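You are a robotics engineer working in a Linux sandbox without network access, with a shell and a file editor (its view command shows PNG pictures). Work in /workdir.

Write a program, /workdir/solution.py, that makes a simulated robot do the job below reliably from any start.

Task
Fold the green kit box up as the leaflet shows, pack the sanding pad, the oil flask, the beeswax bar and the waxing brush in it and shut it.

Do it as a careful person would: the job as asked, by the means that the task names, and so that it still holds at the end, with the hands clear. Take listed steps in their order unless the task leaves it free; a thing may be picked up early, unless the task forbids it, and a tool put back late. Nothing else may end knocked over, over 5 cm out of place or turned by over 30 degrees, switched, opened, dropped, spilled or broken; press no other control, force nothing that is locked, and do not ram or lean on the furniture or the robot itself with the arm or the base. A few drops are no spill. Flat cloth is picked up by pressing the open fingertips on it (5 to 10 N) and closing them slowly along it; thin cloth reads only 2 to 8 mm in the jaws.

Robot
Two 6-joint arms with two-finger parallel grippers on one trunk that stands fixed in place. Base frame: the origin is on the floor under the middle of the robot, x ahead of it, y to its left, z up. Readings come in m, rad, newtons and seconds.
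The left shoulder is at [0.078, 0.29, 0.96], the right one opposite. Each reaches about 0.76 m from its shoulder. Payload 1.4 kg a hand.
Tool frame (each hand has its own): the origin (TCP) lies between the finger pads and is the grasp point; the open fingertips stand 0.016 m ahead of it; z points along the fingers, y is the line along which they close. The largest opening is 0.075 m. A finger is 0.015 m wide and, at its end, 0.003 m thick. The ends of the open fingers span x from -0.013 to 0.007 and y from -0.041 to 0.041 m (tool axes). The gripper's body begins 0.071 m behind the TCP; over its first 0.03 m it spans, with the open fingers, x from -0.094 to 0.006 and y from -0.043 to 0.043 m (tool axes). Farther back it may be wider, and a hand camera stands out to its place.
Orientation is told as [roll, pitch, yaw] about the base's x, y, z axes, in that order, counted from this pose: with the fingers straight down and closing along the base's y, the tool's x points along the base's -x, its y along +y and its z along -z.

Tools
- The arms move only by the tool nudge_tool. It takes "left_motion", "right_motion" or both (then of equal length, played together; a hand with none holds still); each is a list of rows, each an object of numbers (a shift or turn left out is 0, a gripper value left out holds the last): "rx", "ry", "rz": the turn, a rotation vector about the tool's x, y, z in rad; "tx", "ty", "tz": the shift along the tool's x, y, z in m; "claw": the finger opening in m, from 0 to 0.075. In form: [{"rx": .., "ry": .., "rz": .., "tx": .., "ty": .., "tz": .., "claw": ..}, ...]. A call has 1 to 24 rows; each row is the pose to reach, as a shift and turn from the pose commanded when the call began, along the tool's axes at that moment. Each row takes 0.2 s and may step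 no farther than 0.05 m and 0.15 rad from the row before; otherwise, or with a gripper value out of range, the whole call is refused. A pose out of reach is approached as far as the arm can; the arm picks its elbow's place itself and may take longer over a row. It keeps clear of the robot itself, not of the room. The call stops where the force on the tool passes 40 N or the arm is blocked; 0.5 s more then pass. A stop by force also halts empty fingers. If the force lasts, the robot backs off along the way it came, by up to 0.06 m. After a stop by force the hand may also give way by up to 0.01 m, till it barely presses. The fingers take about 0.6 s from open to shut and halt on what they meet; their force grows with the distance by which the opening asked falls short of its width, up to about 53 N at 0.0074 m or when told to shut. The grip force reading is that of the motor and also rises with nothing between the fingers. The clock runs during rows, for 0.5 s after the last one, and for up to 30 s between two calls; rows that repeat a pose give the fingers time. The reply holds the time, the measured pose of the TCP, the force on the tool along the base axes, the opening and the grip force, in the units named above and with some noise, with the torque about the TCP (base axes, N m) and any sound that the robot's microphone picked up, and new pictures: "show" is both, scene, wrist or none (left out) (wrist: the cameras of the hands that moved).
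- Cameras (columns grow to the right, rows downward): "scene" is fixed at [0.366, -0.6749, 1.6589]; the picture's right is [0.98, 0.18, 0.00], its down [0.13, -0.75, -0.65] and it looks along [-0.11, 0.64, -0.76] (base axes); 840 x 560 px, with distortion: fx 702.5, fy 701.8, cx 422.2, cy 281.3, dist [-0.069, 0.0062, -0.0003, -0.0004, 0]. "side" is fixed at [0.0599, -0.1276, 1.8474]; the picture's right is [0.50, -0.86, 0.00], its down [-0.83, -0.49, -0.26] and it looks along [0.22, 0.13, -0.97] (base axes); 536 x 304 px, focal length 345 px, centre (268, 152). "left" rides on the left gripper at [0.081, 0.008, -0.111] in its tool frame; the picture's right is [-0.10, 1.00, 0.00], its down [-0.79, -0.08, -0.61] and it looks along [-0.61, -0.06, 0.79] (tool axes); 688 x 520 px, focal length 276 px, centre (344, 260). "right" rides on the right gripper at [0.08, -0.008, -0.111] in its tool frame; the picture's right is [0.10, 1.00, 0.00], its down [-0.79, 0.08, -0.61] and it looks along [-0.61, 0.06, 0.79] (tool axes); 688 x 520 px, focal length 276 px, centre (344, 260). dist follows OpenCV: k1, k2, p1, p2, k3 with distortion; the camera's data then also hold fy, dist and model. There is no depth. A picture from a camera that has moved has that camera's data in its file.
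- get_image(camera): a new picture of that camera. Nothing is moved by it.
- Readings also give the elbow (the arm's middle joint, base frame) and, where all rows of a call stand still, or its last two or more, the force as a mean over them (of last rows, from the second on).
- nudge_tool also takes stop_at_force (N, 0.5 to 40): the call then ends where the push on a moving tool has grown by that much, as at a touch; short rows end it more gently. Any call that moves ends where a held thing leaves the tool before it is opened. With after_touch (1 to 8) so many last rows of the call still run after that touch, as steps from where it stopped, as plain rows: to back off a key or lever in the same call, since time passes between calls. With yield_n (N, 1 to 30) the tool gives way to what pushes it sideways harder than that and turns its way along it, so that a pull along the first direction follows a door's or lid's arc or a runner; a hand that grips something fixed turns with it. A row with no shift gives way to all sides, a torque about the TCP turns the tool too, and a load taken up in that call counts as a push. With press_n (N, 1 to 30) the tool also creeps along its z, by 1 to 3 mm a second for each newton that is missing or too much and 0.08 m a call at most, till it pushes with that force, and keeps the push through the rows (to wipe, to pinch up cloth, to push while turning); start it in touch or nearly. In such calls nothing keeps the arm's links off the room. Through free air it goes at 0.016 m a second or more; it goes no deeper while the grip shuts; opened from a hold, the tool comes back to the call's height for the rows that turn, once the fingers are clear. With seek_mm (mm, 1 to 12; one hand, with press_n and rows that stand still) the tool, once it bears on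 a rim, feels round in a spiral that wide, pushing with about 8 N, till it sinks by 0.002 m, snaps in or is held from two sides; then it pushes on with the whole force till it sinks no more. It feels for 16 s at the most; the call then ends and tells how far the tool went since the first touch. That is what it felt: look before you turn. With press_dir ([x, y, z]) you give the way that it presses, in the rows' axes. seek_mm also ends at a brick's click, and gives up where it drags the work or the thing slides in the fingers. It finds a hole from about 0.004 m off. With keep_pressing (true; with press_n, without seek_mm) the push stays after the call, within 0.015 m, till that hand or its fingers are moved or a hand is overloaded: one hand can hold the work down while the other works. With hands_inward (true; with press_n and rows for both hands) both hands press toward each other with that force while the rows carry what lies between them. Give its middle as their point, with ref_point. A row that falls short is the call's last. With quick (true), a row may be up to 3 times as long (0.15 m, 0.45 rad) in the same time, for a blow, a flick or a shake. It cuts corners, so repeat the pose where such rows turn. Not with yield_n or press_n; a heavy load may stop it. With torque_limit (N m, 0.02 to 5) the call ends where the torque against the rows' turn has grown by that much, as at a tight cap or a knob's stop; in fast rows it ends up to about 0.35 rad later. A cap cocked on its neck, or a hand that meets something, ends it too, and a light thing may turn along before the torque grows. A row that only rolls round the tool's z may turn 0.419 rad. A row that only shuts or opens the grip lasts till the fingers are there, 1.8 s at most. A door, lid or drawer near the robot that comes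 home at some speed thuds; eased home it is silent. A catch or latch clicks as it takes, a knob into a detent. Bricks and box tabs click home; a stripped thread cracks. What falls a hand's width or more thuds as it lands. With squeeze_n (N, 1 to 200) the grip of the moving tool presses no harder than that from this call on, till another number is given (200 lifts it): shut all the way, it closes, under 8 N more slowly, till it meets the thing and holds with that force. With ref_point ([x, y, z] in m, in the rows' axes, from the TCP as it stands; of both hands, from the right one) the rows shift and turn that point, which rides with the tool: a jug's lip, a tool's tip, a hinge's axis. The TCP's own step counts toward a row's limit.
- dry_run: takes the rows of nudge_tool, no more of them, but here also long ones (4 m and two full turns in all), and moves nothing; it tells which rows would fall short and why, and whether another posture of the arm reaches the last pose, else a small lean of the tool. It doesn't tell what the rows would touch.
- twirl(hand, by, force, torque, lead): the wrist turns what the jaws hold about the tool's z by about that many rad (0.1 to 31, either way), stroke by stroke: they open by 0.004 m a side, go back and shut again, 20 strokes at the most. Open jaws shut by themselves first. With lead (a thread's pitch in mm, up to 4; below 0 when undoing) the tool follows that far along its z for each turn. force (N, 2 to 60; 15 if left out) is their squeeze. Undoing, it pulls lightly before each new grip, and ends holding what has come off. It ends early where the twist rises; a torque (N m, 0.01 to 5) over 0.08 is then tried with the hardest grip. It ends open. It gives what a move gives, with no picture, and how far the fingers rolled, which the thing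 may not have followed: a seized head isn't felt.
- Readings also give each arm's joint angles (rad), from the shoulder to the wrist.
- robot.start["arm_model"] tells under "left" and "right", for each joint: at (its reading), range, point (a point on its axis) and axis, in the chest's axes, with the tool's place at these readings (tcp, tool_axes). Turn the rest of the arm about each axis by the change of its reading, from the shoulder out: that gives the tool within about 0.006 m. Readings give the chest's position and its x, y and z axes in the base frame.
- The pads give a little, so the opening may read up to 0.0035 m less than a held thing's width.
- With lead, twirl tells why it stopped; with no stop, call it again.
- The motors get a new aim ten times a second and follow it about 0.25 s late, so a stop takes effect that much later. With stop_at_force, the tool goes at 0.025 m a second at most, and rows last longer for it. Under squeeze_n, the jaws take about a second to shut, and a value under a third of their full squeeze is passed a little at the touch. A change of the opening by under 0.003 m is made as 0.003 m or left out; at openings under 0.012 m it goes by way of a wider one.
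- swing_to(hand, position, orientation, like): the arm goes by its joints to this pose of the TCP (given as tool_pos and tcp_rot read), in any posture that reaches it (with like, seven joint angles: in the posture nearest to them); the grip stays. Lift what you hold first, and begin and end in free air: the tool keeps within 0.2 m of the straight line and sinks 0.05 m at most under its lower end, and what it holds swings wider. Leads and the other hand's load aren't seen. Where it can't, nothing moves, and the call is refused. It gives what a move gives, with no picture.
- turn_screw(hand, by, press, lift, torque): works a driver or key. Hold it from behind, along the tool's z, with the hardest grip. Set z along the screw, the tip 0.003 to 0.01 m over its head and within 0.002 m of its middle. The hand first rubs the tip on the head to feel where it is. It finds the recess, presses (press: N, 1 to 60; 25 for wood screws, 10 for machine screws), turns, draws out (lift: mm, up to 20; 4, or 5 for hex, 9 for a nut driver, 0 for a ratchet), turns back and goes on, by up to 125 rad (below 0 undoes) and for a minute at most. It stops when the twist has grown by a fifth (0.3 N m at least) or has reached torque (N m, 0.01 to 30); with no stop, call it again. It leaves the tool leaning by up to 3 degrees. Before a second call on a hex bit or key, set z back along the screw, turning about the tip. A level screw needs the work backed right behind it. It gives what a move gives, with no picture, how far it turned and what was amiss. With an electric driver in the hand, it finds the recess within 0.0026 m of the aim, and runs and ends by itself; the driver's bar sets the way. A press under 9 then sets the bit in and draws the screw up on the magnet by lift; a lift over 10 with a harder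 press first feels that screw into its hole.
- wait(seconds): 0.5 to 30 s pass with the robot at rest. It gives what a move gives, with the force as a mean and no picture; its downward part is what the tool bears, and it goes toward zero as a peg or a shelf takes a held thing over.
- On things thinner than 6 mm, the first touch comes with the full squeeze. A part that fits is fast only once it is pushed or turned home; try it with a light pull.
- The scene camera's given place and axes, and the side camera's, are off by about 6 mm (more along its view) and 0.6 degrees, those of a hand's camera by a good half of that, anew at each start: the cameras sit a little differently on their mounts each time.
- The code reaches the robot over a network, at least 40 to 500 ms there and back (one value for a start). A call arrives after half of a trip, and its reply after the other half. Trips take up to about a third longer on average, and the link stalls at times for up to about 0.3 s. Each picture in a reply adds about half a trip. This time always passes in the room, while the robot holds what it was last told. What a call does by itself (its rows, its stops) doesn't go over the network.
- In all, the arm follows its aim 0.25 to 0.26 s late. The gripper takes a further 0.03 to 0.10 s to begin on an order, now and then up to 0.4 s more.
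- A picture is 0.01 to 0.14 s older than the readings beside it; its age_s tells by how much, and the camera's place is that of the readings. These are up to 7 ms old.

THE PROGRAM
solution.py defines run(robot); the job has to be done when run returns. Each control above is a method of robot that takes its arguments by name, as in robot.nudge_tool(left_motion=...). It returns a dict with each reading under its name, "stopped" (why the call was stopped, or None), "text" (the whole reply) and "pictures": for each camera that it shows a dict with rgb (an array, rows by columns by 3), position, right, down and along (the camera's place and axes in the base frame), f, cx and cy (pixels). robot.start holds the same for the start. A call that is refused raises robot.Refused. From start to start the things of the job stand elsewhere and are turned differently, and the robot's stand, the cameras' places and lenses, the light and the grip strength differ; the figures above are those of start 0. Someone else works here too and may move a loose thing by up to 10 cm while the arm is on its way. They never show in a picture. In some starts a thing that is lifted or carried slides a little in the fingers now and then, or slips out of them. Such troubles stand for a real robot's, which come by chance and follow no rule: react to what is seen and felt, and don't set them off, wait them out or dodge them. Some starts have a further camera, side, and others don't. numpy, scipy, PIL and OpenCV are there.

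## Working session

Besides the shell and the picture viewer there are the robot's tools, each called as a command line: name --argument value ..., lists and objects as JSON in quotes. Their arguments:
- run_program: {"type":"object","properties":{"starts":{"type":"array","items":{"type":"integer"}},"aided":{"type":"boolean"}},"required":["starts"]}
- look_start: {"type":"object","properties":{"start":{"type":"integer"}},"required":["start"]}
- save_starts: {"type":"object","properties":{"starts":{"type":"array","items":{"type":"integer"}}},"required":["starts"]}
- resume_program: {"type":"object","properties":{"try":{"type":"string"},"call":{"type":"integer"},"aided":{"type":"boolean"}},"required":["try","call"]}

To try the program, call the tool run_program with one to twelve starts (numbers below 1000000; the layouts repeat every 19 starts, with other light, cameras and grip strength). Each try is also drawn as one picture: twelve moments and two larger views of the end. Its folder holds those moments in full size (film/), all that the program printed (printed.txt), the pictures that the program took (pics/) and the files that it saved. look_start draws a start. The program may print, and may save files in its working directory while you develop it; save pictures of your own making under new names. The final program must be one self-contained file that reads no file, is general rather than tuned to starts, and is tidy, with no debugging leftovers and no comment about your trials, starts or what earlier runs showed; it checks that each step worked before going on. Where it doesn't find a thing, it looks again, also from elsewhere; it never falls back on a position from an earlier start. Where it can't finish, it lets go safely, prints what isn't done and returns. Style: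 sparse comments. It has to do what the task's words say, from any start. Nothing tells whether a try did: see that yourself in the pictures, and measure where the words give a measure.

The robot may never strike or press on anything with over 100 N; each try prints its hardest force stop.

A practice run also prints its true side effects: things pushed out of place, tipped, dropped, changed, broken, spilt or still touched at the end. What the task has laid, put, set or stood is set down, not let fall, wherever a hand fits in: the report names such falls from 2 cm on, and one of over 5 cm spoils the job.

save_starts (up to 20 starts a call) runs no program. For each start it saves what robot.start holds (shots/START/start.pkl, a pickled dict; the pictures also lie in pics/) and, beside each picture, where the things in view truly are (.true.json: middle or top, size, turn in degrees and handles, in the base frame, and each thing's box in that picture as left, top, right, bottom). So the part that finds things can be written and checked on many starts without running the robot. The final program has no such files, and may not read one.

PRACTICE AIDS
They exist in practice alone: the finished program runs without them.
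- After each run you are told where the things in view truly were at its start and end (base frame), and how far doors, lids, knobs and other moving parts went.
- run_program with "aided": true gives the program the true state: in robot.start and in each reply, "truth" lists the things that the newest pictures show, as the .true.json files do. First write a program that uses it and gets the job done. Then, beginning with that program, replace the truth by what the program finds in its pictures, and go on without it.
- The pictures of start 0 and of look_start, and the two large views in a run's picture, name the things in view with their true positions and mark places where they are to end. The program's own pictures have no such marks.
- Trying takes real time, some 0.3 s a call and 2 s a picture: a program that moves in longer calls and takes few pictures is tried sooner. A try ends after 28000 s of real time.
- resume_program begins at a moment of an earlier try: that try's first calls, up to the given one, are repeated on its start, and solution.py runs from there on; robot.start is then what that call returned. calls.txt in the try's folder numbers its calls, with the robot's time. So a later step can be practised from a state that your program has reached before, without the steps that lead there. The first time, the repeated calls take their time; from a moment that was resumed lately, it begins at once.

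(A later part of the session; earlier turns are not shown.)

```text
truly, parts that move: green kit box back wall turns from 90 (shut) to 0 (open) degrees: -0 at the start, -1.4 to 90.5 on the way, 87.8 at the end; green kit box right back ear turns from 90 (shut) to 0 (open) degrees: 0 at the start, -16.1 to 161.7 on the way, 89.5 at the end; green kit box right side turns from 90 (shut) to 0 (open) degrees: 0 at the start, 0 to 142.2 on the way, 89.7 at the end; green kit box lid turns from 90 (shut) to 0 (open) degrees: -0 at the start, -1.4 to 94.9 on the way, 94.8 at the end; green kit box left lid wing turns from 90 (shut) to 0 (open) degrees: 0 at the start, 0 to 168.8 on the way, 91.8 at the end; green kit box right lid wing turns from 90 (shut) to 0 (open) degrees: 0 at the start, 0 to 169.4 on the way, 91.4 at the end; green kit box lid flap turns from 90 (shut) to 0 (open) degrees: 0 at the start, -9.4 to 128.7 on the way, 84.9 at the end; green kit box left back ear turns from 90 (shut) to 0 (open) degrees: 0 at the start, -16.3 to 158.4 on the way, 89.5 at the end

start 66: the program ran to its end; ended at 1717 s after 956 calls; force stops 3, the hardest at 40 N; side effects: none; picture: runs/051_start66/film.png
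truly, at the start (base frame, m): green kit box middle [0.392, 0.052, 0.741], turned -176.0 degrees; sanding pad middle [0.306, -0.353, 0.749], turned 162.0 degrees; green kit box inside top [0.392, 0.051, 0.743], turned -176.0 degrees; oil flask middle [0.409, -0.303, 0.749], turned 18.0 degrees; beeswax bar middle [0.517, -0.34, 0.749], turned 102.0 degrees; waxing brush middle [0.247, -0.269, 0.749], turned -41.0 degrees; green kit box right side middle [0.274, 0.043, 0.741], turned to -0.0 degrees (shut 90.0, open 0.0); green kit box right back ear middle [0.282, -0.057, 0.741], turned to 0.0 degrees (shut 90.0, open 0.0); green kit box back wall middle [0.4, -0.048, 0.741], turned to -0.0 degrees (shut 90.0, open 0.0); green kit box right front ear middle [0.267, 0.143, 0.741], turned to -0.0 degrees (shut 90.0, open 0.0); green kit box right lid wing middle [0.301, -0.155, 0.741], turned to 0.0 degrees (shut 90.0, open 0.0); green kit box lid middle [0.407, -0.143, 0.741], turned to 0.0 degrees (shut 90.0, open 0.0); green kit box front wall middle [0.384, 0.153, 0.741], turned to -0.0 degrees (shut 90.0, open 0.0); green kit box wall top middle [0.382, 0.183, 0.741], turned to -0.0 degrees (shut 90.0, open 0.0); green kit box lid flap middle [0.414, -0.234, 0.741], turned to 0.0 degrees (shut 90.0, open 0.0); green kit box inner wall middle [0.38, 0.212, 0.741], turned to -0.0 degrees (shut 90.0, open 0.0)
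truly, at the end (base frame, m): green kit box middle [0.384, 0.15, 0.741], turned 179.0 degrees; green kit box inside top [0.384, 0.148, 0.743], turned 179.0 degrees; green kit box wall top middle [0.385, 0.221, 0.795], turned to 84.7 degrees (shut 90.0, open 0.0); green kit box right side middle [0.292, 0.152, 0.768], turned to 89.7 degrees (shut 90.0, open 0.0); green kit box right lid wing middle [0.297, 0.147, 0.771], turned to 90.9 degrees (shut 90.0, open 0.0); green kit box inner wall middle [0.385, 0.217, 0.769], turned to 94.5 degrees (shut 90.0, open 0.0); green kit box front wall middle [0.385, 0.224, 0.768], turned to 89.5 degrees (shut 90.0, open 0.0); green kit box lid middle [0.384, 0.143, 0.791], turned to 94.9 degrees (shut 90.0, open 0.0); green kit box lid flap middle [0.385, 0.213, 0.766], turned to 84.8 degrees (shut 90.0, open 0.0); green kit box back wall middle [0.383, 0.075, 0.768], turned to 87.8 degrees (shut 90.0, open 0.0); green kit box left lid wing middle [0.471, 0.144, 0.771], turned to 89.0 degrees (shut 90.0, open 0.0); duster middle [0.327, 0.421, 0.759], its own corners [[0.302, 0.458, 0.741], [0.287, 0.369, 0.741], [0.358, 0.407, 0.741], [0.423, 0.457, 0.748]], 21% lying open; green kit box left side middle [0.476, 0.148, 0.768], turned to 89.7 degrees (shut 90.0, open 0.0); tray middle [0.53, 0.42, 0.754], turned -90.0 degrees; leaflet middle [0.645, -0.031, 0.873], turned -90.0 degrees
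truly, parts that move: green kit box right side turns from 90 (shut) to 0 (open) degrees: -0 at the start, -0 to 145.5 on the way, 89.7 at the end; green kit box right back ear turns from 90 (shut) to 0 (open) degrees: 0 at the start, -24.5 to 163.3 on the way, 89.7 at the end; green kit box back wall turns from 90 (shut) to 0 (open) degrees: -0 at the start, -2.2 to 90.5 on the way, 87.8 at the end; green kit box right front ear turns from 90 (shut) to 0 (open) degrees: -0 at the start, -24.5 to 161 on the way, 89.6 at the end; green kit box right lid wing turns from 90 (shut) to 0 (open) degrees: 0 at the start, 0 to 166.4 on the way, 90.9 at the end; green kit box lid turns from 90 (shut) to 0 (open) degrees: 0 at the start, -1.8 to 94.9 on the way, 94.9 at the end; green kit box front wall turns from 90 (shut) to 0 (open) degrees: -0 at the start, -0.1 to 92.2 on the way, 89.5 at the end; green kit box wall top turns from 90 (shut) to 0 (open) degrees: -0 at the start, -7.9 to 88.2 on the way, 84.7 at the end

start 67: the program ran to its end; ended at 1476 s after 823 calls; force stops 0; side effects: none; picture: runs/051_start67/film.png
truly, at the start (base frame, m): green kit box middle [0.452, 0.103, 0.741], turned 163.0 degrees; sanding pad middle [0.745, -0.289, 0.749], turned 90.0 degrees; green kit box inside top [0.452, 0.102, 0.743], turned 163.0 degrees; oil flask middle [0.515, -0.231, 0.749], turned 73.0 degrees; beeswax bar middle [0.407, -0.293, 0.749], turned -66.0 degrees; waxing brush middle [0.59, -0.304, 0.749], turned 106.0 degrees; green kit box right back ear middle [0.31, 0.043, 0.741], turned to 0.0 degrees (shut 90.0, open 0.0); green kit box right lid wing middle [0.29, -0.055, 0.741], turned to 0.0 degrees (shut 90.0, open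 0.0); green kit box right side middle [0.34, 0.139, 0.741], turned to -0.0 degrees (shut 90.0, open 0.0); green kit box back wall middle [0.422, 0.007, 0.741], turned to -0.0 degrees (shut 90.0, open 0.0); green kit box lid middle [0.393, -0.084, 0.741], turned to 0.0 degrees (shut 90.0, open 0.0); green kit box right front ear middle [0.37, 0.234, 0.741], turned to -0.0 degrees (shut 90.0, open 0.0); green kit box lid flap middle [0.366, -0.171, 0.741], turned to 0.0 degrees (shut 90.0, open 0.0); green kit box front wall middle [0.483, 0.2, 0.741], turned to -0.0 degrees (shut 90.0, open 0.0); green kit box left back ear middle [0.535, -0.027, 0.741], turned to 0.0 degrees (shut 90.0, open 0.0); green kit box wall top middle [0.492, 0.228, 0.741], turned to -0.0 degrees (shut 90.0, open 0.0)
truly, at the end (base frame, m): green kit box middle [0.415, 0.139, 0.741], turned -180.0 degrees; green kit box inside top [0.415, 0.137, 0.743], turned -180.0 degrees; green kit box right lid wing middle [0.328, 0.134, 0.771], turned to 91.8 degrees (shut 90.0, open 0.0); green kit box right side middle [0.323, 0.138, 0.768], turned to 89.7 degrees (shut 90.0, open 0.0); green kit box lid middle [0.415, 0.132, 0.791], turned to 94.9 degrees (shut 90.0, open 0.0); green kit box back wall middle [0.415, 0.064, 0.768], turned to 87.8 degrees (shut 90.0, open 0.0); green kit box wall top middle [0.414, 0.21, 0.795], turned to 84.9 degrees (shut 90.0, open 0.0); green kit box lid flap middle [0.414, 0.202, 0.766], turned to 84.9 degrees (shut 90.0, open 0.0); green kit box inner wall middle [0.414, 0.206, 0.769], turned to 94.3 degrees (shut 90.0, open 0.0); green kit box front wall middle [0.414, 0.213, 0.768], turned to 89.5 degrees (shut 90.0, open 0.0); green kit box left side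 middle [0.506, 0.14, 0.768], turned to 89.7 degrees (shut 90.0, open 0.0); duster middle [0.427, 0.421, 0.759], its own corners [[0.402, 0.458, 0.741], [0.387, 0.369, 0.741], [0.458, 0.407, 0.741], [0.523, 0.457, 0.748]], 21% lying open
truly, parts that move: green kit box right back ear turns from 90 (shut) to 0 (open) degrees: 0 at the start, -33.1 to 162.2 on the way, 89.7 at the end; green kit box right lid wing turns from 90 (shut) to 0 (open) degrees: 0 at the start, 0 to 165 on the way, 91.8 at the end; green kit box right side turns from 90 (shut) to 0 (open) degrees: -0 at the start, -0 to 148.5 on the way, 89.7 at the end; green kit box back wall turns from 90 (shut) to 0 (open) degrees: -0 at the start, -1 to 90.5 on the way, 87.8 at the end; green kit box lid turns from 90 (shut) to 0 (open) degrees: 0 at the start, -0.5 to 94.9 on the way, 94.9 at the end; green kit box right front ear turns from 90 (shut) to 0 (open) degrees: -0 at the start, -33.1 to 158.3 on the way, 89.6 at the end; green kit box lid flap turns from 90 (shut) to 0 (open) degrees: 0 at the start, -7.9 to 127.2 on the way, 84.9 at the end; green kit box front wall turns from 90 (shut) to 0 (open) degrees: -0 at the start, -0.1 to 91.5 on the way, 89.5 at the end

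start 71: the program ran to its end; ended at 1198 s after 793 calls; force stops 2, the hardest at 44 N; side effects: none; picture: runs/051_start71/film.png
truly, at the start (base frame, m): green kit box middle [0.389, 0.133, 0.741], turned -178.0 degrees; sanding pad middle [0.551, -0.244, 0.749], turned -70.0 degrees; green kit box inside top [0.39, 0.132, 0.743], turned -178.0 degrees; oil flask middle [0.466, -0.258, 0.749], turned -137.0 degrees; beeswax bar middle [0.347, -0.259, 0.749], turned -166.0 degrees; waxing brush middle [0.252, -0.252, 0.749], turned -46.0 degrees; green kit box right side middle [0.271, 0.128, 0.741], turned to -0.0 degrees (shut 90.0, open 0.0); green kit box right back ear middle [0.276, 0.028, 0.741], turned to 0.0 degrees (shut 90.0, open 0.0); green kit box back wall middle [0.394, 0.033, 0.741], turned to -0.0 degrees (shut 90.0, open 0.0); green kit box right front ear middle [0.267, 0.228, 0.741], turned to -0.0 degrees (shut 90.0, open 0.0); green kit box right lid wing middle [0.291, -0.071, 0.741], turned to 0.0 degrees (shut 90.0, open 0.0); green kit box front wall middle [0.385, 0.234, 0.741], turned to -0.0 degrees (shut 90.0, open 0.0); green kit box lid middle [0.398, -0.063, 0.741], turned to 0.0 degrees (shut 90.0, open 0.0); green kit box wall top middle [0.384, 0.264, 0.741], turned to -0.0 degrees (shut 90.0, open 0.0); green kit box lid flap middle [0.401, -0.154, 0.741], turned to 0.0 degrees (shut 90.0, open 0.0); green kit box left side middle [0.508, 0.138, 0.741], turned to -0.0 degrees (shut 90.0, open 0.0)
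truly, at the end (base frame, m): green kit box right lid wing middle [0.312, 0.138, 0.771], turned to 89.0 degrees (shut 90.0, open 0.0); green kit box right side middle [0.308, 0.143, 0.768], turned to 89.7 degrees (shut 90.0, open 0.0); green kit box lid middle [0.4, 0.138, 0.791], turned to 94.8 degrees (shut 90.0, open 0.0); green kit box back wall middle [0.402, 0.07, 0.768], turned to 87.8 degrees (shut 90.0, open 0.0); green kit box wall top middle [0.398, 0.216, 0.795], turned to 84.7 degrees (shut 90.0, open 0.0); green kit box lid flap middle [0.398, 0.208, 0.766], turned to 84.9 degrees (shut 90.0, open 0.0); green kit box inner wall middle [0.398, 0.212, 0.769], turned to 94.5 degrees (shut 90.0, open 0.0); green kit box front wall middle [0.398, 0.219, 0.768], turned to 89.5 degrees (shut 90.0, open 0.0); green kit box left lid wing middle [0.486, 0.143, 0.771], turned to 93.5 degrees (shut 90.0, open 0.0); green kit box left side middle [0.491, 0.148, 0.768], turned to 89.7 degrees (shut 90.0, open 0.0); duster middle [0.377, 0.471, 0.759], its own corners [[0.352, 0.508, 0.741], [0.337, 0.419, 0.741], [0.408, 0.457, 0.741], [0.473, 0.507, 0.748]], 21% lying open; leaflet middle [0.695, 0.04, 0.873], turned -89.0 degrees
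truly, parts that move: green kit box right side turns from 90 (shut) to 0 (open) degrees: -0 at the start, -0 to 145.3 on the way, 89.7 at the end; green kit box right back ear turns from 90 (shut) to 0 (open) degrees: 0 at the start, -23.8 to 163 on the way, 89.7 at the end; green kit box back wall turns from 90 (shut) to 0 (open) degrees: -0 at the start, -0.9 to 90.5 on the way, 87.8 at the end; green kit box right front ear turns from 90 (shut) to 0 (open) degrees: -0 at the start, -23.8 to 160.9 on the way, 89.6 at the end; green kit box right lid wing turns from 90 (shut) to 0 (open) degrees: 0 at the start, 0 to 166.6 on the way, 89 at the end; green kit box front wall turns from 90 (shut) to 0 (open) degrees: -0 at the start, -0.1 to 90.6 on the way, 89.5 at the end; green kit box lid turns from 90 (shut) to 0 (open) degrees: 0 at the start, -0.2 to 94.9 on the way, 94.8 at the end; green kit box wall top turns from 90 (shut) to 0 (open) degrees: -0 at the start, -0.3 to 88.4 on the way, 84.7 at the end

start 73: the program ran to its end; ended at 1655 s after 892 calls; force stops 0; side effects: none; picture: runs/051_start73/film.png
truly, at the start (base frame, m): green kit box middle [0.344, 0.096, 0.741], turned 163.0 degrees; sanding pad middle [0.392, -0.228, 0.749], turned 89.0 degrees; green kit box inside top [0.344, 0.095, 0.743], turned 163.0 degrees; oil flask middle [0.488, -0.267, 0.749], turned -106.0 degrees; beeswax bar middle [0.492, -0.154, 0.749], turned 177.0 degrees; waxing brush middle [0.274, -0.25, 0.749], turned -110.0 degrees; green kit box back wall middle [0.315, 0.0, 0.741], turned to -0.0 degrees (shut 90.0, open 0.0); green kit box right back ear middle [0.202, 0.035, 0.741], turned to 0.0 degrees (shut 90.0, open 0.0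); green kit box right side middle [0.231, 0.131, 0.741], turned to -0.0 degrees (shut 90.0, open 0.0); green kit box lid flap middle [0.261, -0.178, 0.741], turned to 0.0 degrees (shut 90.0, open 0.0); green kit box lid middle [0.287, -0.091, 0.741], turned to -0.0 degrees (shut 90.0, open 0.0); green kit box right lid wing middle [0.184, -0.063, 0.741], turned to 0.0 degrees (shut 90.0, open 0.0); green kit box left lid wing middle [0.389, -0.126, 0.741], turned to 0.0 degrees (shut 90.0, open 0.0); green kit box left back ear middle [0.428, -0.034, 0.741], turned to 0.0 degrees (shut 90.0, open 0.0); green kit box front wall middle [0.374, 0.193, 0.741], turned to -0.0 degrees (shut 90.0, open 0.0); green kit box left side middle [0.457, 0.062, 0.741], turned to -0.0 degrees (shut 90.0, open 0.0)
truly, at the end (base frame, m): green kit box lid middle [0.377, 0.168, 0.791], turned to 94.9 degrees (shut 90.0, open 0.0); green kit box right lid wing middle [0.292, 0.166, 0.771], turned to 96.7 degrees (shut 90.0, open 0.0); green kit box right side middle [0.285, 0.171, 0.768], turned to 89.7 degrees (shut 90.0, open 0.0); green kit box wall top middle [0.374, 0.246, 0.795], turned to 83.1 degrees (shut 90.0, open 0.0); green kit box back wall middle [0.38, 0.1, 0.768], turned to 87.8 degrees (shut 90.0, open 0.0); green kit box inner wall middle [0.374, 0.242, 0.769], turned to 96.1 degrees (shut 90.0, open 0.0); green kit box lid flap middle [0.374, 0.237, 0.766], turned to 84.9 degrees (shut 90.0, open 0.0); green kit box front wall middle [0.373, 0.249, 0.768], turned to 89.5 degrees (shut 90.0, open 0.0); green kit box left lid wing middle [0.464, 0.174, 0.771], turned to 90.9 degrees (shut 90.0, open 0.0); green kit box left side middle [0.468, 0.179, 0.768],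 turned to 89.7 degrees (shut 90.0, open 0.0); duster middle [0.377, 0.471, 0.759], its own corners [[0.352, 0.508, 0.741], [0.337, 0.419, 0.741], [0.408, 0.457, 0.741], [0.473, 0.507, 0.748]], 21% lying open; leaflet middle [0.692, 0.02, 0.873], turned -90.0 degrees; tray middle [0.58, 0.47, 0.754], turned -90.0 degrees
truly, parts that move: green kit box back wall turns from 90 (shut) to 0 (open) degrees: -0 at the start, -1.1 to 90.5 on the way, 87.8 at the end; green kit box right back ear turns from 90 (shut) to 0 (open) degrees: 0 at the start, -17.3 to 163.1 on the way, 89.7 at the end; green kit box right side turns from 90 (shut) to 0 (open) degrees: -0 at the start, -0 to 143 on the way, 89.7 at the end; green kit box lid flap turns from 90 (shut) to 0 (open) degrees: 0 at the start, 0 to 128.1 on the way, 84.9 at the end; green kit box lid turns from 90 (shut) to 0 (open) degrees: -0 at the start, -1.7 to 94.9 on the way, 94.9 at the end; green kit box right lid wing turns from 90 (shut) to 0 (open) degrees: 0 at the start, 0 to 170.8 on the way, 96.7 at the end; green kit box left lid wing turns from 90 (shut) to 0 (open) degrees: 0 at the start, 0 to 164.5 on the way, 90.9 at the end; green kit box left back ear turns from 90 (shut) to 0 (open) degrees: 0 at the start, -17.9 to 159.4 on the way, 89.7 at the end

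start 74: the program ran to its end; ended at 1645 s after 1001 calls; force stops 1, the hardest at 40 N; side effects: none; picture: runs/051_start74/film.png
truly, at the start (base frame, m): green kit box middle [0.462, 0.049, 0.741], turned -7.0 degrees; sanding pad middle [0.49, -0.223, 0.749], turned 42.0 degrees; green kit box inside top [0.462, 0.051, 0.743], turned -7.0 degrees; oil flask middle [0.62, -0.249, 0.749], turned 171.0 degrees; beeswax bar middle [0.394, -0.246, 0.749], turned -167.0 degrees; waxing brush middle [0.358, -0.162, 0.749], turned 48.0 degrees; green kit box left side middle [0.345, 0.063, 0.741], turned to -0.0 degrees (shut 90.0, open 0.0); green kit box left back ear middle [0.357, 0.163, 0.741], turned to 0.0 degrees (shut 90.0, open 0.0); green kit box left front ear middle [0.333, -0.036, 0.741], turned to -0.0 degrees (shut 90.0, open 0.0); green kit box back wall middle [0.474, 0.149, 0.741], turned to -0.0 degrees (shut 90.0, open 0.0); green kit box front wall middle [0.45, -0.051, 0.741], turned to -0.0 degrees (shut 90.0, open 0.0); green kit box left lid wing middle [0.38, 0.26, 0.741], turned to 0.0 degrees (shut 90.0, open 0.0); green kit box wall top middle [0.446, -0.081, 0.741], turned to -0.0 degrees (shut 90.0, open 0.0); green kit box inner wall middle [0.443, -0.11, 0.741], turned to -0.0 degrees (shut 90.0, open 0.0); green kit box lid middle [0.486, 0.244, 0.741], turned to 0.0 degrees (shut 90.0, open 0.0); green kit box right side middle [0.579, 0.035, 0.741], turned to -0.0 degrees (shut 90.0, open 0.0)
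truly, at the end (base frame, m): green kit box middle [0.41, -0.145, 0.741], turned -1.0 degrees; green kit box wall top middle [0.409, -0.216, 0.795], turned to 85.7 degrees (shut 90.0, open 0.0); green kit box left lid wing middle [0.323, -0.14, 0.778], turned to 89.1 degrees (shut 90.0, open 0.0); green kit box lid flap middle [0.409, -0.207, 0.779], turned to 89.6 degrees (shut 90.0, open 0.0); green kit box left side middle [0.319, -0.143, 0.768], turned to 89.7 degrees (shut 90.0, open 0.0); green kit box lid middle [0.411, -0.137, 0.798], turned to 89.7 degrees (shut 90.0, open 0.0); green kit box inner wall middle [0.409, -0.212, 0.769], turned to 93.5 degrees (shut 90.0, open 0.0); green kit box front wall middle [0.409, -0.219, 0.768], turned to 89.5 degrees (shut 90.0, open 0.0); green kit box back wall middle [0.412, -0.07, 0.768], turned to 87.4 degrees (shut 90.0, open 0.0); green kit box right lid wing middle [0.498, -0.143, 0.778], turned to 88.2 degrees (shut 90.0, open 0.0); green kit box right side middle [0.502, -0.147, 0.768], turned to 89.7 degrees (shut 90.0, open 0.0); duster middle [0.477, 0.521, 0.759], its own corners [[0.452, 0.558, 0.741], [0.437, 0.469, 0.741], [0.508, 0.507, 0.741], [0.573, 0.557, 0.748]], 21% lying open; tray middle [0.68, 0.52, 0.754], turned -90.0 degrees
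truly, parts that move: green kit box left side turns from 90 (shut) to 0 (open) degrees: -0 at the start, -0 to 144.3 on the way, 89.7 at the end; green kit box left back ear turns from 90 (shut) to 0 (open) degrees: 0 at the start, -21.2 to 162.1 on the way, 89.5 at the end; green kit box left front ear turns from 90 (shut) to 0 (open) degrees: -0 at the start, -21.2 to 163.2 on the way, 89.6 at the end; green kit box back wall turns from 90 (shut) to 0 (open) degrees: -0 at the start, -2.3 to 90.5 on the way, 87.4 at the end; green kit box front wall turns from 90 (shut) to 0 (open) degrees: -0 at the start, -0.1 to 91 on the way, 89.5 at the end; green kit box left lid wing turns from 90 (shut) to 0 (open) degrees: 0 at the start, 0 to 165.4 on the way, 89.1 at the end; green kit box wall top turns from 90 (shut) to 0 (open) degrees: -0 at the start, -0 to 91.6 on the way, 85.7 at the end; green kit box inner wall turns from 90 (shut) to 0 (open) degrees: -0 at the start, -0.1 to 122.9 on the way, 93.5 at the end

start 75: the program ran to its end; ended at 1786 s after 1007 calls; force stops 0; side effects: none; picture: runs/051_start75/film.png
truly, at the start (base frame, m): green kit box middle [0.353, 0.135, 0.741], turned -164.0 degrees; sanding pad middle [0.382, -0.239, 0.749], turned 23.0 degrees; green kit box inside top [0.354, 0.134, 0.743], turned -164.0 degrees; oil flask middle [0.61, -0.293, 0.749], turned -24.0 degrees; beeswax bar middle [0.48, -0.213, 0.749], turned 20.0 degrees; waxing brush middle [0.276, -0.253, 0.749], turned -136.0 degrees; green kit box right back ear middle [0.268, 0.006, 0.742], turned to 0.0 degrees (shut 90.0, open 0.0); green kit box right side middle [0.24, 0.102, 0.741], turned to 0.0 degrees (shut 90.0, open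 0.0); green kit box lid flap middle [0.435, -0.14, 0.741], turned to 0.0 degrees (shut 90.0, open 0.0); green kit box back wall middle [0.382, 0.039, 0.741], turned to -0.0 degrees (shut 90.0, open 0.0); green kit box right lid wing middle [0.307, -0.086, 0.741], turned to 0.0 degrees (shut 90.0, open 0.0); green kit box right front ear middle [0.212, 0.198, 0.741], turned to 0.0 degrees (shut 90.0, open 0.0); green kit box lid middle [0.409, -0.053, 0.741], turned to -0.0 degrees (shut 90.0, open 0.0); green kit box front wall middle [0.325, 0.232, 0.741], turned to -0.0 degrees (shut 90.0, open 0.0); green kit box wall top middle [0.316, 0.261, 0.741], turned to 0.0 degrees (shut 90.0, open 0.0); green kit box left back ear middle [0.495, 0.073, 0.742], turned to 0.0 degrees (shut 90.0, open 0.0)
truly, at the end (base frame, m): green kit box middle [0.377, 0.191, 0.741], turned -177.0 degrees; sanding pad middle [0.331, 0.212, 0.752], turned 3.0 degrees; green kit box inside top [0.377, 0.189, 0.743], turned -177.0 degrees; oil flask middle [0.418, 0.174, 0.752], turned 12.0 degrees; beeswax bar middle [0.332, 0.168, 0.752], turned 3.0 degrees; waxing brush middle [0.415, 0.215, 0.752], turned -180.0 degrees; green kit box lid flap middle [0.381, 0.108, 0.941], turned to -6.3 degrees (shut 90.0, open 0.0); green kit box right lid wing middle [0.293, 0.111, 0.85], turned to 87.3 degrees (shut 90.0, open 0.0); green kit box wall top middle [0.374, 0.262, 0.795], turned to 84.9 degrees (shut 90.0, open 0.0); green kit box right front ear middle [0.311, 0.258, 0.769], turned to 89.6 degrees (shut 90.0, open 0.0); green kit box right side middle [0.285, 0.186, 0.768], turned to 89.0 degrees (shut 90.0, open 0.0); green kit box lid middle [0.382, 0.095, 0.851], turned to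 49.0 degrees (shut 90.0, open 0.0); green kit box inner wall middle [0.374, 0.258, 0.769], turned to 94.3 degrees (shut 90.0, open 0.0); green kit box front wall middle [0.374, 0.265, 0.768], turned to 89.5 degrees (shut 90.0, open 0.0); green kit box right back ear middle [0.318, 0.115, 0.768], turned to 86.5 degrees (shut 90.0, open 0.0); green kit box left lid wing middle [0.469, 0.119, 0.85], turned to 87.4 degrees (shut 90.0, open 0.0)
truly, parts that move: green kit box right back ear turns from 90 (shut) to 0 (open) degrees: 0 at the start, -26.4 to 162.6 on the way, 86.5 at the end; green kit box right side turns from 90 (shut) to 0 (open) degrees: 0 at the start, 0 to 146.3 on the way, 89 at the end; green kit box lid flap turns from 90 (shut) to 0 (open) degrees: 0 at the start, -44.2 to 147.8 on the way, -6.3 at the end; green kit box back wall turns from 90 (shut) to 0 (open) degrees: -0 at the start, -0.7 to 90.5 on the way, 50.8 at the end; green kit box right lid wing turns from 90 (shut) to 0 (open) degrees: 0 at the start, 0 to 165.8 on the way, 87.3 at the end; green kit box right front ear turns from 90 (shut) to 0 (open) degrees: 0 at the start, -26.4 to 160.7 on the way, 89.6 at the end; green kit box lid turns from 90 (shut) to 0 (open) degrees: -0 at the start, -0.4 to 92.1 on the way, 49 at the end; green kit box front wall turns from 90 (shut) to 0 (open) degrees: -0 at the start, -0.1 to 90.8 on the way, 89.5 at the end
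TROUBLE could not shut the lid
```

```bash
cd /workdir; for s in 57 58 59 62 63 64 66 67 71 73 74 75; do echo "== $s: $(grep -c SETBACK runs/051_start$s/log.txt) setbacks; shut tries $(grep -c 'shut the lid' runs/051_start$s/log.txt)"; grep SETBACK runs/051_start$s/log.txt | sort | uniq -c | cut -c1-90; done; cat sl.sh; ./sl.sh 051_start74 packed 170 | head -50
```

```text
== 57: 7 setbacks; shut tries 10
      1 SETBACK no way to shut the lid
      2 SETBACK the box is not where it was
      1 SETBACK the left hand did not go where it was told
      1 SETBACK the oil flask has moved
      2 SETBACK the right hand did not go where it was told
== 58: 0 setbacks; shut tries 1
== 59: 1 setbacks; shut tries 1
      1 SETBACK the right hand did not go where it was told
== 62: 14 setbacks; shut tries 0
      1 SETBACK a finger has come down on the beeswax bar
      1 SETBACK a pose is out of reach
      1 SETBACK stopped in row 3 (right hand): the arm was blocked (hand on something outs
      1 SETBACK the beeswax bar has moved
      1 SETBACK the beeswax bar is not where it was
      3 SETBACK the box is not where it was
      1 SETBACK the oil flask has moved
      1 SETBACK the oil flask is not where it was
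      1 SETBACK the sanding pad has moved
      2 SETBACK the sanding pad is not where it was
      1 SETBACK the waxing brush is not where it was
== 63: 2 setbacks; shut tries 1
      1 SETBACK stopped in row 3 (right hand): the arm was blocked (hand on something outs
      1 SETBACK stopped in row 3 (right hand): the arm was blocked; the commanded pose is 
== 64: 2 setbacks; shut tries 1
      1 SETBACK the left hand did not go where it was told
      1 SETBACK the right hand fell short of a pose
== 66: 4 setbacks; shut tries 1
      2 SETBACK stopped in row 1 (left hand): the force on the tool passed its limit at 40
      1 SETBACK stopped in row 3 (right hand): the arm was blocked (hand on something outs
      1 SETBACK the front wall has not come between the jaws
== 67: 1 setbacks; shut tries 1
      1 SETBACK stopped in row 3 (right hand): the arm was blocked; the commanded pose is 
== 71: 2 setbacks; shut tries 1
      1 SETBACK stopped in row 2 (right hand): the force on the tool passed its limit at 4
      1 SETBACK stopped in row 3 (left hand): the force on the tool passed its limit at 40
== 73: 0 setbacks; shut tries 1
== 74: 4 setbacks; shut tries 4
      1 SETBACK stopped in row 3 (left hand): the arm was blocked; the commanded pose is n
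      1 SETBACK stopped in row 3 (right hand): the arm was blocked; the commanded pose is 
      2 SETBACK the box is not where it was
== 75: 7 setbacks; shut tries 10
      7 SETBACK the box is not where it was
#!/bin/bash
# sl.sh RUN [from-regex] [width]: shut log without the tray's angles
sed -E 's/(fw|wt|iw|[lr]s|[lr]fe|[lr]w)=\S+ //g; s/ w [0-9-]+\/[0-9-]+ g [0-9]+//; s/np.float64//; s/ +/ /g' runs/$1*/log.txt | sed -n "/${2:-.}/,\$p" | cut -c1-${3:-150}
MARK packed 755 t 1279.3 bw=14 fl=51 lbe=84 rbe=82 | 0.435 -0.046 -5
ITEMS ('pad', array([-38., 23., 12.])) ('flask', array([-39., -31., 12.])) ('bar', array([ 42., -29., 12.])) ('brush', array([44., 22., 12.]))
GOAL [ 402.5 -125.1] 180.0 bw=14 fl=51 lbe=84 rbe=82 | 0.435 -0.046 -5
r shift the box ('front wall', 0, 0, 1) cost 0.0 reach 0.0 {}
 757 look right 0.92 [ 0.8 -0.1 -0.5] pose [-12.6 -4.1] 0.3 
 758 r err [ 0.7 0.1 -1.8] load [0. 0. 0.3] bw=14 fl=51 lbe=84 rbe=82 | 0.435 -0.046 -5
 759 r err [-1. 1. 1.3] load [-0. -0.3 -0.9] bw=14 fl=51 lbe=84 rbe=82 | 0.435 -0.046 -5
 760 r err [-0.6 0.7 0.1] load [ 0.2 0. -0.3] bw=14 fl=51 lbe=84 rbe=82 | 0.435 -0.046 -5
 763 r err [ 2.1 0.9 -1.5] load [ 0.1 -0.3 0.9] bw=14 fl=51 lbe=84 rbe=82 | 0.415 -0.122 0
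 763 r err [ 2.1 0.9 -1.5] load [ 0.1 -0.3 0.9] bw=14 fl=51 lbe=84 rbe=82 | 0.415 -0.122 0
 766 look scene right 0.91 [-1.3 -0.7 -0.2] pose [-13.6 -4. ] -0.0 
=> 768 bw=14 fl=51 lbe=84 rbe=82 | 0.415 -0.122 0 || m 7 v0 pose [-13.6 -4. ] -0.0 
r fold the left back ear (0.047, 'left', 0, 0, 0, 0, -1) cost 0.0 reach 0.0 {}
 770 look right 0.90 [ 0.9 -0.1 0.3] pose [-13.3 -4.2] -0.1 
 771 r err [ 0.6 0. -2. ] load [0. 0.2 1.5] bw=14 fl=51 lbe=84 rbe=82 | 0.415 -0.122 0
 772 r err [ 0.6 -0.5 1. ] load [-0.3 -0.2 0.2] bw=14 fl=51 lbe=84 rbe=82 | 0.415 -0.122 0
 773 r err [ 0.9 -0.8 -0.6] load [-0.2 0. 0.8] bw=14 fl=51 lbe=84 rbe=82 | 0.415 -0.122 0
 775 r lbe:89 err [-0.6 2. -1.7] load [ 0.1 -0.2 0.7] bw=14 fl=51 lbe=90 rbe=82 | 0.415 -0.122 0
 776 r lbe:96 err [-0.8 1.4 -0.9] load [ 0.1 -0.3 0.6] bw=14 fl=51 lbe=96 rbe=82 | 0.415 -0.122 0
 777 r lbe:99 err [-0.2 0.3 -0.4] load [ 0.1 -0.2 0.5] bw=14 fl=51 lbe=98 rbe=82 | 0.415 -0.122 0
 778 r lbe:102 err [ 0. 1. -0.6] load [ 0.3 -0.1 0.5] bw=14 fl=51 lbe=102 rbe=82 | 0.415 -0.122 0
=> 786 bw=14 fl=51 lbe=84 rbe=82 | 0.415 -0.122 0 || m 9 v2 pose [-13.2 -2.9] -0.0 fl:45/51 
=> 790 bw=14 fl=51 lbe=84 rbe=82 | 0.415 -0.122 0 || m 15 v1 pose [-13.2 -4.6] 0.1 fl:47/51 
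r fold the right back ear (0.047, 'left', 14, 0, 0, 0, -1) cost 0.5 reach 0.0 {}
 792 look right 0.92 [ 0.3 -0.4 -0.2] pose [-13.5 -5. ] -0.1 fl:47/51
 793 r err [-1. -0.3 1.1] load [-0. -0.2 -0.6] bw=14 fl=51 lbe=84 rbe=82 | 0.415 -0.122 0
 794 r err [ 1.3 1.5 -1.4] load [ 0.2 -0. 0.2] bw=14 fl=51 lbe=84 rbe=82 | 0.415 -0.122 0
 795 r err [ 4.8 2.3 -3.4] load [-0.1 -0. 1.1] bw=14 fl=51 lbe=84 rbe=82 | 0.415 -0.122 0
 797 r rbe:87 err [-4.7 -3.4 2.5] load [ 0.2 0.1 -0.1] bw=14 fl=51 lbe=84 rbe=82 | 0.415 -0.122 0
 798 r rbe:93 err [-0.8 -0.1 1.1] load [ 0.1 0. -0. ] bw=14 fl=51 lbe=84 rbe=92 | 0.415 -0.122 0
 799 r rbe:99 err [-0.5 0.5 0.3] load [-0.1 -0.2 -0.4] bw=14 fl=51 lbe=84 rbe=99 | 0.415 -0.122 0
 800 r rbe:102 err [-0.4 0.2 0.5] load [-0. 0.1 -0.5] bw=14 fl=51 lbe=84 rbe=102 | 0.415 -0.122 0
=> 806 bw=14 fl=51 lbe=84 rbe=83 | 0.415 -0.122 0 || m 8 v1 pose [-13.3 -5.2] 0.2 fl:47/51 
l shut the lid (0, 50, 0, 0, 23) cost 0.0 reach 0.0 {'arm': -23}
r tuck (0, 45, 0, 90) cost 0.1
r hold ('wall top', (0.018, 0), (-74.81246299956865), 40, 0) cost 2.2
 809 look right 0.96 [-0.4 -0.1 -0.5] pose [-14.3 -4.3] -0.1 fl:47/51
 810 r err [ 0.3 -0.4 -3.3] load [0.2 1.1 1.1] bw=14 fl=51 lbe=84 rbe=83 | 0.415 -0.122 0
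 813 look left 0.51 [-0.1 0.3 0.8] pose [-14.3 -4.3] -0.1 fl:47/51
 815 look scene side 1.00 pose [-12.3 -1. ] -0.1 fl:47/51
 816 l err [ 1.6 -1.1 -0.8] load [-0.7 1.1 -0.5] bw=14 fl=51 lbe=84 rbe=82 | 0.415 -0.122 0
 817 l bw:21 err [2.4 0. 1.7] load [-0.6 0.2 -0. ] bw=22 li=2 fl=50 lbe=84 rbe=82 | 0.415 -0.122 0
 818 l bw:28 li:5 err [2.5 1.3 0.3] load [-0.6 -0.4 0.5] bw=28 li=6 fl=50 lbe=84 rbe=82 | 0.415 -0.122 0
 819 l bw:36 li:7 err [1.4 2.1 1.4] load [-0.3 -0.6 0.5] bw=37 li=6 fl=50 lbe=84 rbe=82 | 0.415 -0.122 0
 820 l bw:43 li:8 err [-0.3 2.2 1.3] load [ 0.1 -0.8 0.5] bw=45 li=6 fl=50 lbe=84 rbe=82 | 0.415 -0.122 0
 821 l bw:51 li:9 err [-0.7 -0.7 0.1] load [-0.5 0.5 0.1] bw=52 li=7 fl=50 lbe=84 rbe=82 | 0.415 -0.122 0
 822 l bw:58 li:10 err [-1.1 -0.6 2.8] load [-0.2 0.4 0.1] bw=60 li=7 fl=50 lbe=84 rbe=82 | 0.415 -0.122 0
 823 l bw:66 li:12 err [-1.1 -0.3 3.2] load [ 0.2 0.1 -0.2] bw=68 li=9 fl=50 lbe=84 rbe=82 | 0.415 -0.122 0
 824 l bw:74 li:13 err [-0.7 -0.1 2.3] load [ 0.1 0.1 -0.1] bw=75 li=9 fl=50 lbe=84 rbe=88 | 0.415 -0.122 0
 825 l bw:81 li:14 err [0.4 0.3 2.1] load [ 0.3 0.1 -0.4] bw=84 li=9 fl=50 lbe=89 rbe=89 | 0.415 -0.122 0
```

```bash
cd /workdir && ./sl.sh 051_start74 ' 826 ' 150 | grep -v "^ [0-9]* . \(bw:.. \|err\)" | sed -E 's/ load \[[^]]*\]//; s/lbe=\S+ rbe=\S+ //' | head -120
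```

```text
 837 look scene right 0.90 [-0.3 -2.8 -0.4] pose [-12.5 -1.9] 0.0 lbe:83/90 rbe:83/90
 840 l li:60 err [0.6 3.5 0.7] bw=90 li=57 fl=62 | 0.414 -0.124 0
 840 r fl:60 err [ 0.3 0.9 -2.2] bw=90 li=57 fl=62 | 0.414 -0.124 0
 841 l li:60 err [-0.8 4.7 2.2] bw=90 li=58 fl=74 | 0.414 -0.124 0
 841 r fl:72 err [ 0.2 0.9 -4.9] bw=90 li=58 fl=74 | 0.414 -0.124 0
 842 l li:60 err [-0.7 5.1 2.6] bw=90 li=59 fl=87 | 0.414 -0.124 0
 842 r fl:84 err [ 0.4 0.6 -3.9] bw=90 li=59 fl=87 | 0.414 -0.124 0
 843 l li:60 err [-0.5 4.9 2.4] bw=89 li=58 fl=103 | 0.414 -0.124 0
 843 r fl:97 err [ 2. -2.1 -1.7] bw=89 li=58 fl=103 | 0.414 -0.124 0
 844 l li:60 err [0.1 4.7 2.1] bw=89 li=58 fl=117 | 0.414 -0.124 0
 844 r fl:109 err [ 3.3 -2.9 -1.6] bw=89 li=58 fl=117 | 0.414 -0.124 0
 846 look scene right 0.85 [ 1.3 0.3 -0.6] pose [-12.3 1. ] 0.2 fl:115/119 lbe:83/90 rbe:83/90
 847 l fl:47 err [0.2 4.7 2.1] bw=89 li=58 fl=124 | 0.414 -0.124 0
 847 r fl:109 err [ 3.5 -4.5 -2.3] bw=89 li=58 fl=124 | 0.414 -0.124 0
 848 l li:63 fl:47 err [0.4 5.8 3.2] bw=90 li=57 fl=128 | 0.414 -0.126 0
 848 r li:62 fl:109 err [ 5.3 -5.6 -4.4] bw=90 li=57 fl=128 | 0.414 -0.126 0
 849 l li:67 fl:47 err [0.8 7.5 3.5] bw=90 li=60 fl=129 | 0.413 -0.128 -1
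 849 r li:65 fl:109 err [ 4.9 -4.1 -2.5] bw=90 li=60 fl=129 | 0.413 -0.128 -1
 850 l li:70 fl:47 err [ 1.3 10.8 5.5] bw=90 li=60 fl=134 | 0.413 -0.133 -1
 850 r li:69 fl:109 err [ 6.6 -5.5 -2.4] bw=90 li=60 fl=134 | 0.413 -0.133 -1
 851 l li:73 fl:47 err [ 1.3 13.8 6.6] bw=90 li=62 fl=137 | 0.412 -0.138 -1
 851 r li:72 fl:109 err [ 5.7 -6. -0.9] bw=90 li=62 fl=137 | 0.412 -0.138 -1
 852 l li:77 fl:47 err [ 1.1 14.9 5.9] bw=90 li=66 fl=140 | 0.412 -0.139 -1
 852 r li:75 fl:109 err [ 5.6 -7.5 -0. ] bw=90 li=66 fl=140 | 0.412 -0.139 -1
 853 l li:80 fl:47 err [ 1.8 14.6 6.9] bw=90 li=68 fl=143 | 0.412 -0.139 -1
 853 r li:79 fl:109 err [ 5.9 -8.2 4.5] bw=90 li=68 fl=143 | 0.412 -0.139 -1
 854 l li:83 fl:47 err [ 2.1 14.9 6.1] bw=90 li=72 fl=153 | 0.412 -0.139 -1
 854 r li:82 fl:109 err [ 1.5 -10.4 12.8] bw=90 li=72 fl=153 | 0.412 -0.139 -1
 856 l li:94 fl:47 err [ 3.4 1.1 -3.2] bw=88 li=95 fl=85 | 0.411 -0.137 -1
 SWING left None
 SWING right None
=> 872 bw=52 li=53 fl=85 | 0.411 -0.137 -1 || m 0 v0 pose [-11.8 -3.5] -0.4 fl:55/85 lbe:83/87 rbe:83/90 BADEST
l shut the lid (0, 50, 15, 0, 23) cost 0.5 reach 0.0 {'arm': -9}
r tuck (0, 45, 0, 90) cost 0.3
r hold ('wall top', (0.018, 0), (-76.38511106264598), 40, 0) cost 2.3
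 875 look right 0.99 [0.8 1.4 0.4] pose [-12.5 -1.5] -0.1 fl:55/85
 879 look left 0.57 [-0.3 0.4 0.2] pose [-12.5 -1.5] -0.1 fl:55/85
 881 look scene side 0.00 pose [-12.5 -1.5] -0.1 fl:55/85
 884 look scene side left 0.57 [ 0.1 -0. -0.1] pose [-12.5 -1.5] -0.1 fl:55/85
SETBACK the box is not where it was
 SWING left None
 SWING right None
 SWING left None
 SWING right None
=> 907 bw=52 li=53 fl=85 | 0.411 -0.137 -1 || m 0 v0 pose [-12.5 -3. ] -0.1 fl:55/85 BADEST
l shut the lid (0, 50, 0, 0, 23) cost 0.1 reach 0.0 {}
r tuck (0, 35, -15, 180) cost 0.4
r hold ('wall top', (0.018, -0.03), (-76.09853610668807), 40, 0) cost 2.6
 910 look right 0.91 [ 1.1 1.6 -0.1] pose [-12.3 -1.1] -0.1 fl:55/85
 914 look left 0.00 [0. 0.2 0.4] pose [-12.3 -1.1] -0.1 fl:55/85
 916 look scene side 0.00 pose [-12.3 -1.1] -0.1 fl:55/85
 919 look scene side left 0.00 [ 0. -0. -0.1] pose [-12.3 -1.1] -0.1 fl:55/85
SETBACK the box is not where it was
 SWING left None
 SWING right None
 SWING left None
 SWING right None
=> 942 bw=52 li=53 fl=85 | 0.411 -0.137 -1 || m 0 v0 pose [-12.3 -2.6] -0.1 fl:55/85 BADEST
l shut the lid (0, 50, 15, 0, 23) cost 0.9 reach 0.0 {'arm': -9}
r tuck (0, 45, 0, 180) cost 0.6
r hold ('wall top', (0.018, 0), (-106.08552760966062), 33, 0) cost 2.9
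 945 look right 0.89 [ 1.2 0.4 -0.4] pose [-12. -1.4] -0.1 fl:55/85
 949 look left 0.67 [-1.2 -1.9 -0. ] pose [-12.9 -2.6] -0.2 fl:55/85
 966 look scene right 1.00 [ 1. -0.7 -0.4] pose [-12.7 -1.2] -0.4 bw:88/84 li:60/64 fl:55/80
 969 r fl:66 err [ 0.3 0.3 -1.6] bw=83 li=63 fl=80 | 0.414 -0.142 -1
 970 r fl:77 err [ 2. -1.1 -2.8] bw=83 li=63 fl=84 | 0.414 -0.142 -1
 971 r fl:87 err [ 3.3 -2.7 -2.7] bw=83 li=62 fl=101 | 0.412 -0.146 -1
 972 r fl:98 err [ 3.2 -4.8 -1.4] bw=83 li=62 fl=115 | 0.411 -0.149 -1
 973 r fl:109 err [ 4.2 -8.1 0.6] bw=83 li=62 fl=130 | 0.411 -0.149 -1
 975 look scene right 0.00 [ 0.4 -0.3 -0.8] pose [-11.7 8.8] -0.4 bw:88/83 fl:109/130
 976 l fl:55 err [3.2 8.7 4.8] bw=83 li=62 fl=130 | 0.411 -0.149 -1
 977 l li:63 fl:55 err [3.5 9.7 4.9] bw=83 li=64 fl=132 | 0.411 -0.149 -1
 977 r li:64 err [ 4.8 -8.4 2.2] bw=83 li=64 fl=132 | 0.411 -0.149 -1
 978 l li:66 fl:55 err [ 3.6 10.5 5.1] bw=84 li=65 fl=133 | 0.411 -0.150 0
 978 r li:67 err [ 4. -8.6 3.2] bw=84 li=65 fl=133 | 0.411 -0.150 0
 979 l li:69 fl:55 err [ 3.6 10.8 5.1] bw=84 li=68 fl=135 | 0.411 -0.150 0
 979 r li:70 err [ 4.4 -9.7 5.1] bw=84 li=68 fl=135 | 0.411 -0.150 0
 980 l li:72 fl:55 err [ 3.6 10.9 5.1] bw=85 li=70 fl=136 | 0.411 -0.150 0
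 980 r li:73 err [ 4.2 -9.4 5.9] bw=85 li=70 fl=136 | 0.411 -0.150 0
 981 l li:75 fl:55 err [ 3.6 11.6 4.3] bw=86 li=72 fl=138 | 0.411 -0.151 0
 981 r li:76 err [ 4.1 -9.7 6. ] bw=86 li=72 fl=138 | 0.411 -0.151 0
 982 l li:78 fl:55 err [ 3.7 11.9 4.3] bw=86 li=75 fl=138 | 0.411 -0.151 0
 982 r li:79 err [ 4.1 -10.5 6.3] bw=86 li=75 fl=138 | 0.411 -0.151 0
 983 l li:81 fl:55 err [ 3.6 12.4 4. ] bw=87 li=77 fl=139 | 0.411 -0.151 0
 983 r li:82 err [ 3.5 -9.8 7. ] bw=87 li=77 fl=139 | 0.411 -0.151 0
 985 l li:94 fl:55 err [ 5.2 -0.2 -4. ] bw=89 li=94 fl=89 | 0.410 -0.145 -1
 SWING left None
 SWING right None
=> 1001 bw=87 li=90 fl=90 | 0.410 -0.145 -1 || m 0 v0 pose [-12.2 -1.7] -0.4 li:94/90 fl:86/90 
MARK shut 1001 t 1644.3 bw=87 li=90 fl=90 | 0.410 -0.145 -1
ITEMS ('pad', array([-38., 27., 12.])) ('flask', array([-41., -34., 12.])) ('bar', array([ 42., -32., 12.])) ('brush', array([45., 24., 12.]))
END 1001 1644.3 bw=87 li=90 fl=90 | 0.410 -0.145 -1
```

```bash
cd /workdir && sed -n 61,80p src/dev.py; grep -n "def follow" -A42 src/rig.py; grep -n "def resistance" -A12 src/*.py | cut -d- -f3-
```

```text
    def true_pose(self):
        b = self.things['green kit box']
        return frame(turn(EZ, b['yaw'] + 180), (*b['centre'][:2], TABLE))
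    def peek(self):
        self.sight.expect({k: v for k, v in self.true.items() if k != 'base'}, 1.0)
        if self.blind: B = self.true_pose(); self.sight.x[56:59] = B[0, 3], B[1, 3], np.arctan2(B[1, 0], B[0, 0])
    def status(self):
        if 'green kit box' not in self.things: return ''
        b = self.things['green kit box']
        return ' '.join(f'{short(k)}={v:.0f}' for k, v in self.true.items() if abs(v) > 1.5) + f" | {b['centre'][0]:.3f} {b['centre'][1]:.3f} {b['yaw']:.0f}" + (f" tilt {b['tilt']}" if b['tilt'] else '')
    def belief(self):
        b = self.box
        return ' '.join(f'{short(k)}={v:.0f}' for k, v in b.angles.items() if abs(v) > 1.5) + f" | {b.pose[0, 3]:.3f} {b.pose[1, 3]:.3f} {deg(wrap(self.sight.x[58] + np.pi)):.0f}"
    def trace(self, h, s):
        if self.verbose:
            a = self.arms[h]; B = self.box.pose[:3, :3]
            want = ' '.join(f'{short(k)}:{v:.0f}' for k, v in s.box.angles.items() if abs(v - self.box.angles[k]) > 2) if s.box else ''
            say(f'   {self.calls} {h[0]} {want} err', (apply(a.pose, s.point) - apply(s.T, s.point)) @ B * 1000, 'load', a.load(a.spring - a.q) @ B, f'w {a.width * 1000:.0f}/{-1 if s.claw is None else s.claw * 1000:.0f} g {a.grip:.0f}', self.status())
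    def held_state(self):
        if self.holder:
182:    def follow(self, hand, steps, limit=14.0, gain=0.7, patience=0, along=()):
183-        """Goes step by step against a load, making up for what the soft joints fall short. With patience, a step that lags is repeated harder.
184-
185-        The other hand's steps may go along.
186-        """
187-        arm = self.arms[hand]
188-        free, extra = arm.bias, 0.0
189-        for i, step in enumerate(steps):
190-            aim = apply(step.T, step.point)
191-            way = unit(aim - apply(arm.goal, step.point) + 1e-9) if step.normal is None else step.normal
192-            for left in range(patience, -1, -1):
193-                if step.normal is not None:
194-                    force = np.clip(0.7 * step.load + extra, 0, limit)
195-                    arm.bias = free + arm.yielding(arm.q, force * way, step.point)
196-                self.send({hand: [step], **({other(hand): [along[i]]} if along else {})})
197-                self.trace(hand, step)
198-                along and self.trace(other(hand), along[i])
199-                behind, give = (aim - apply(arm.pose, step.point)) @ way, arm.yielding(arm.q, way, step.point)
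200-                more = gain * behind / (give ** 2 @ STIFFNESS)
201-                again = left and behind > 0.004
202-                boost = max(0.0, 0.8 - more) if again else 0.0
203-                if step.normal is None:
204-                    arm.bias = arm.bias + boost * give
205-                    again = arm.make_up(gain, limit) and again
206-                else:
207-                    extra, again = force - 0.7 * step.load + more + boost, again and force < limit
208-                if not again:
209-                    break
210-
211-    def trace(self, hand, step):
212-        pass
213-
214-    def ease(self, hand, steps, rows=5, along=(), **options):
215-        """Goes through the steps while giving up what follow has made up. The other hand's steps may go along."""
216-        arm = self.arms[hand]
217-        arm.fade = arm.bias / rows
218-        self.send({hand: steps, **dict(along)}, max(0, rows - len(steps)), **options)
219-        arm.bias, arm.fade = np.zeros(6), np.zeros(6)
220-
221-    # ------------------------------------------------------------ choosing how to hold the hand
222-    def spheres(self, hand):
223-        """Where the arm is, and where it is told to be."""
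224-        arm = self.arms[hand]
src/fold.py:15:def resistance(name, angle, rest):
    """The moment of a crease that is bent on from where it rests. A side's ears come down on the flat walls and must bend too."""
    return CREASE * PANELS[name].width * (np.clip((angle - rest) / (12 + 0.9 * rest), 0, 1) + name.endswith('side') * np.interp(angle, (130, 145), (0, 1)))


def hand_axes(F, tilt, lean, roll):
    """Pointing at a panel that lies flat in F, tilted over its crease and leaning along it; at roll 0 the jaws close across it."""
    return F[:3, :3] @ turn(EY, -tilt) @ turn(EX, -lean) @ turn(EZ, roll) @ tool(-EZ, x=EY)


def finger_points(claw, side):
    sides = (1, -1) if side == 0 else (side,)
    return np.vstack([(EDGES + [0, claw / 2, 0]) * [1, s, 1] for s in sides])
```

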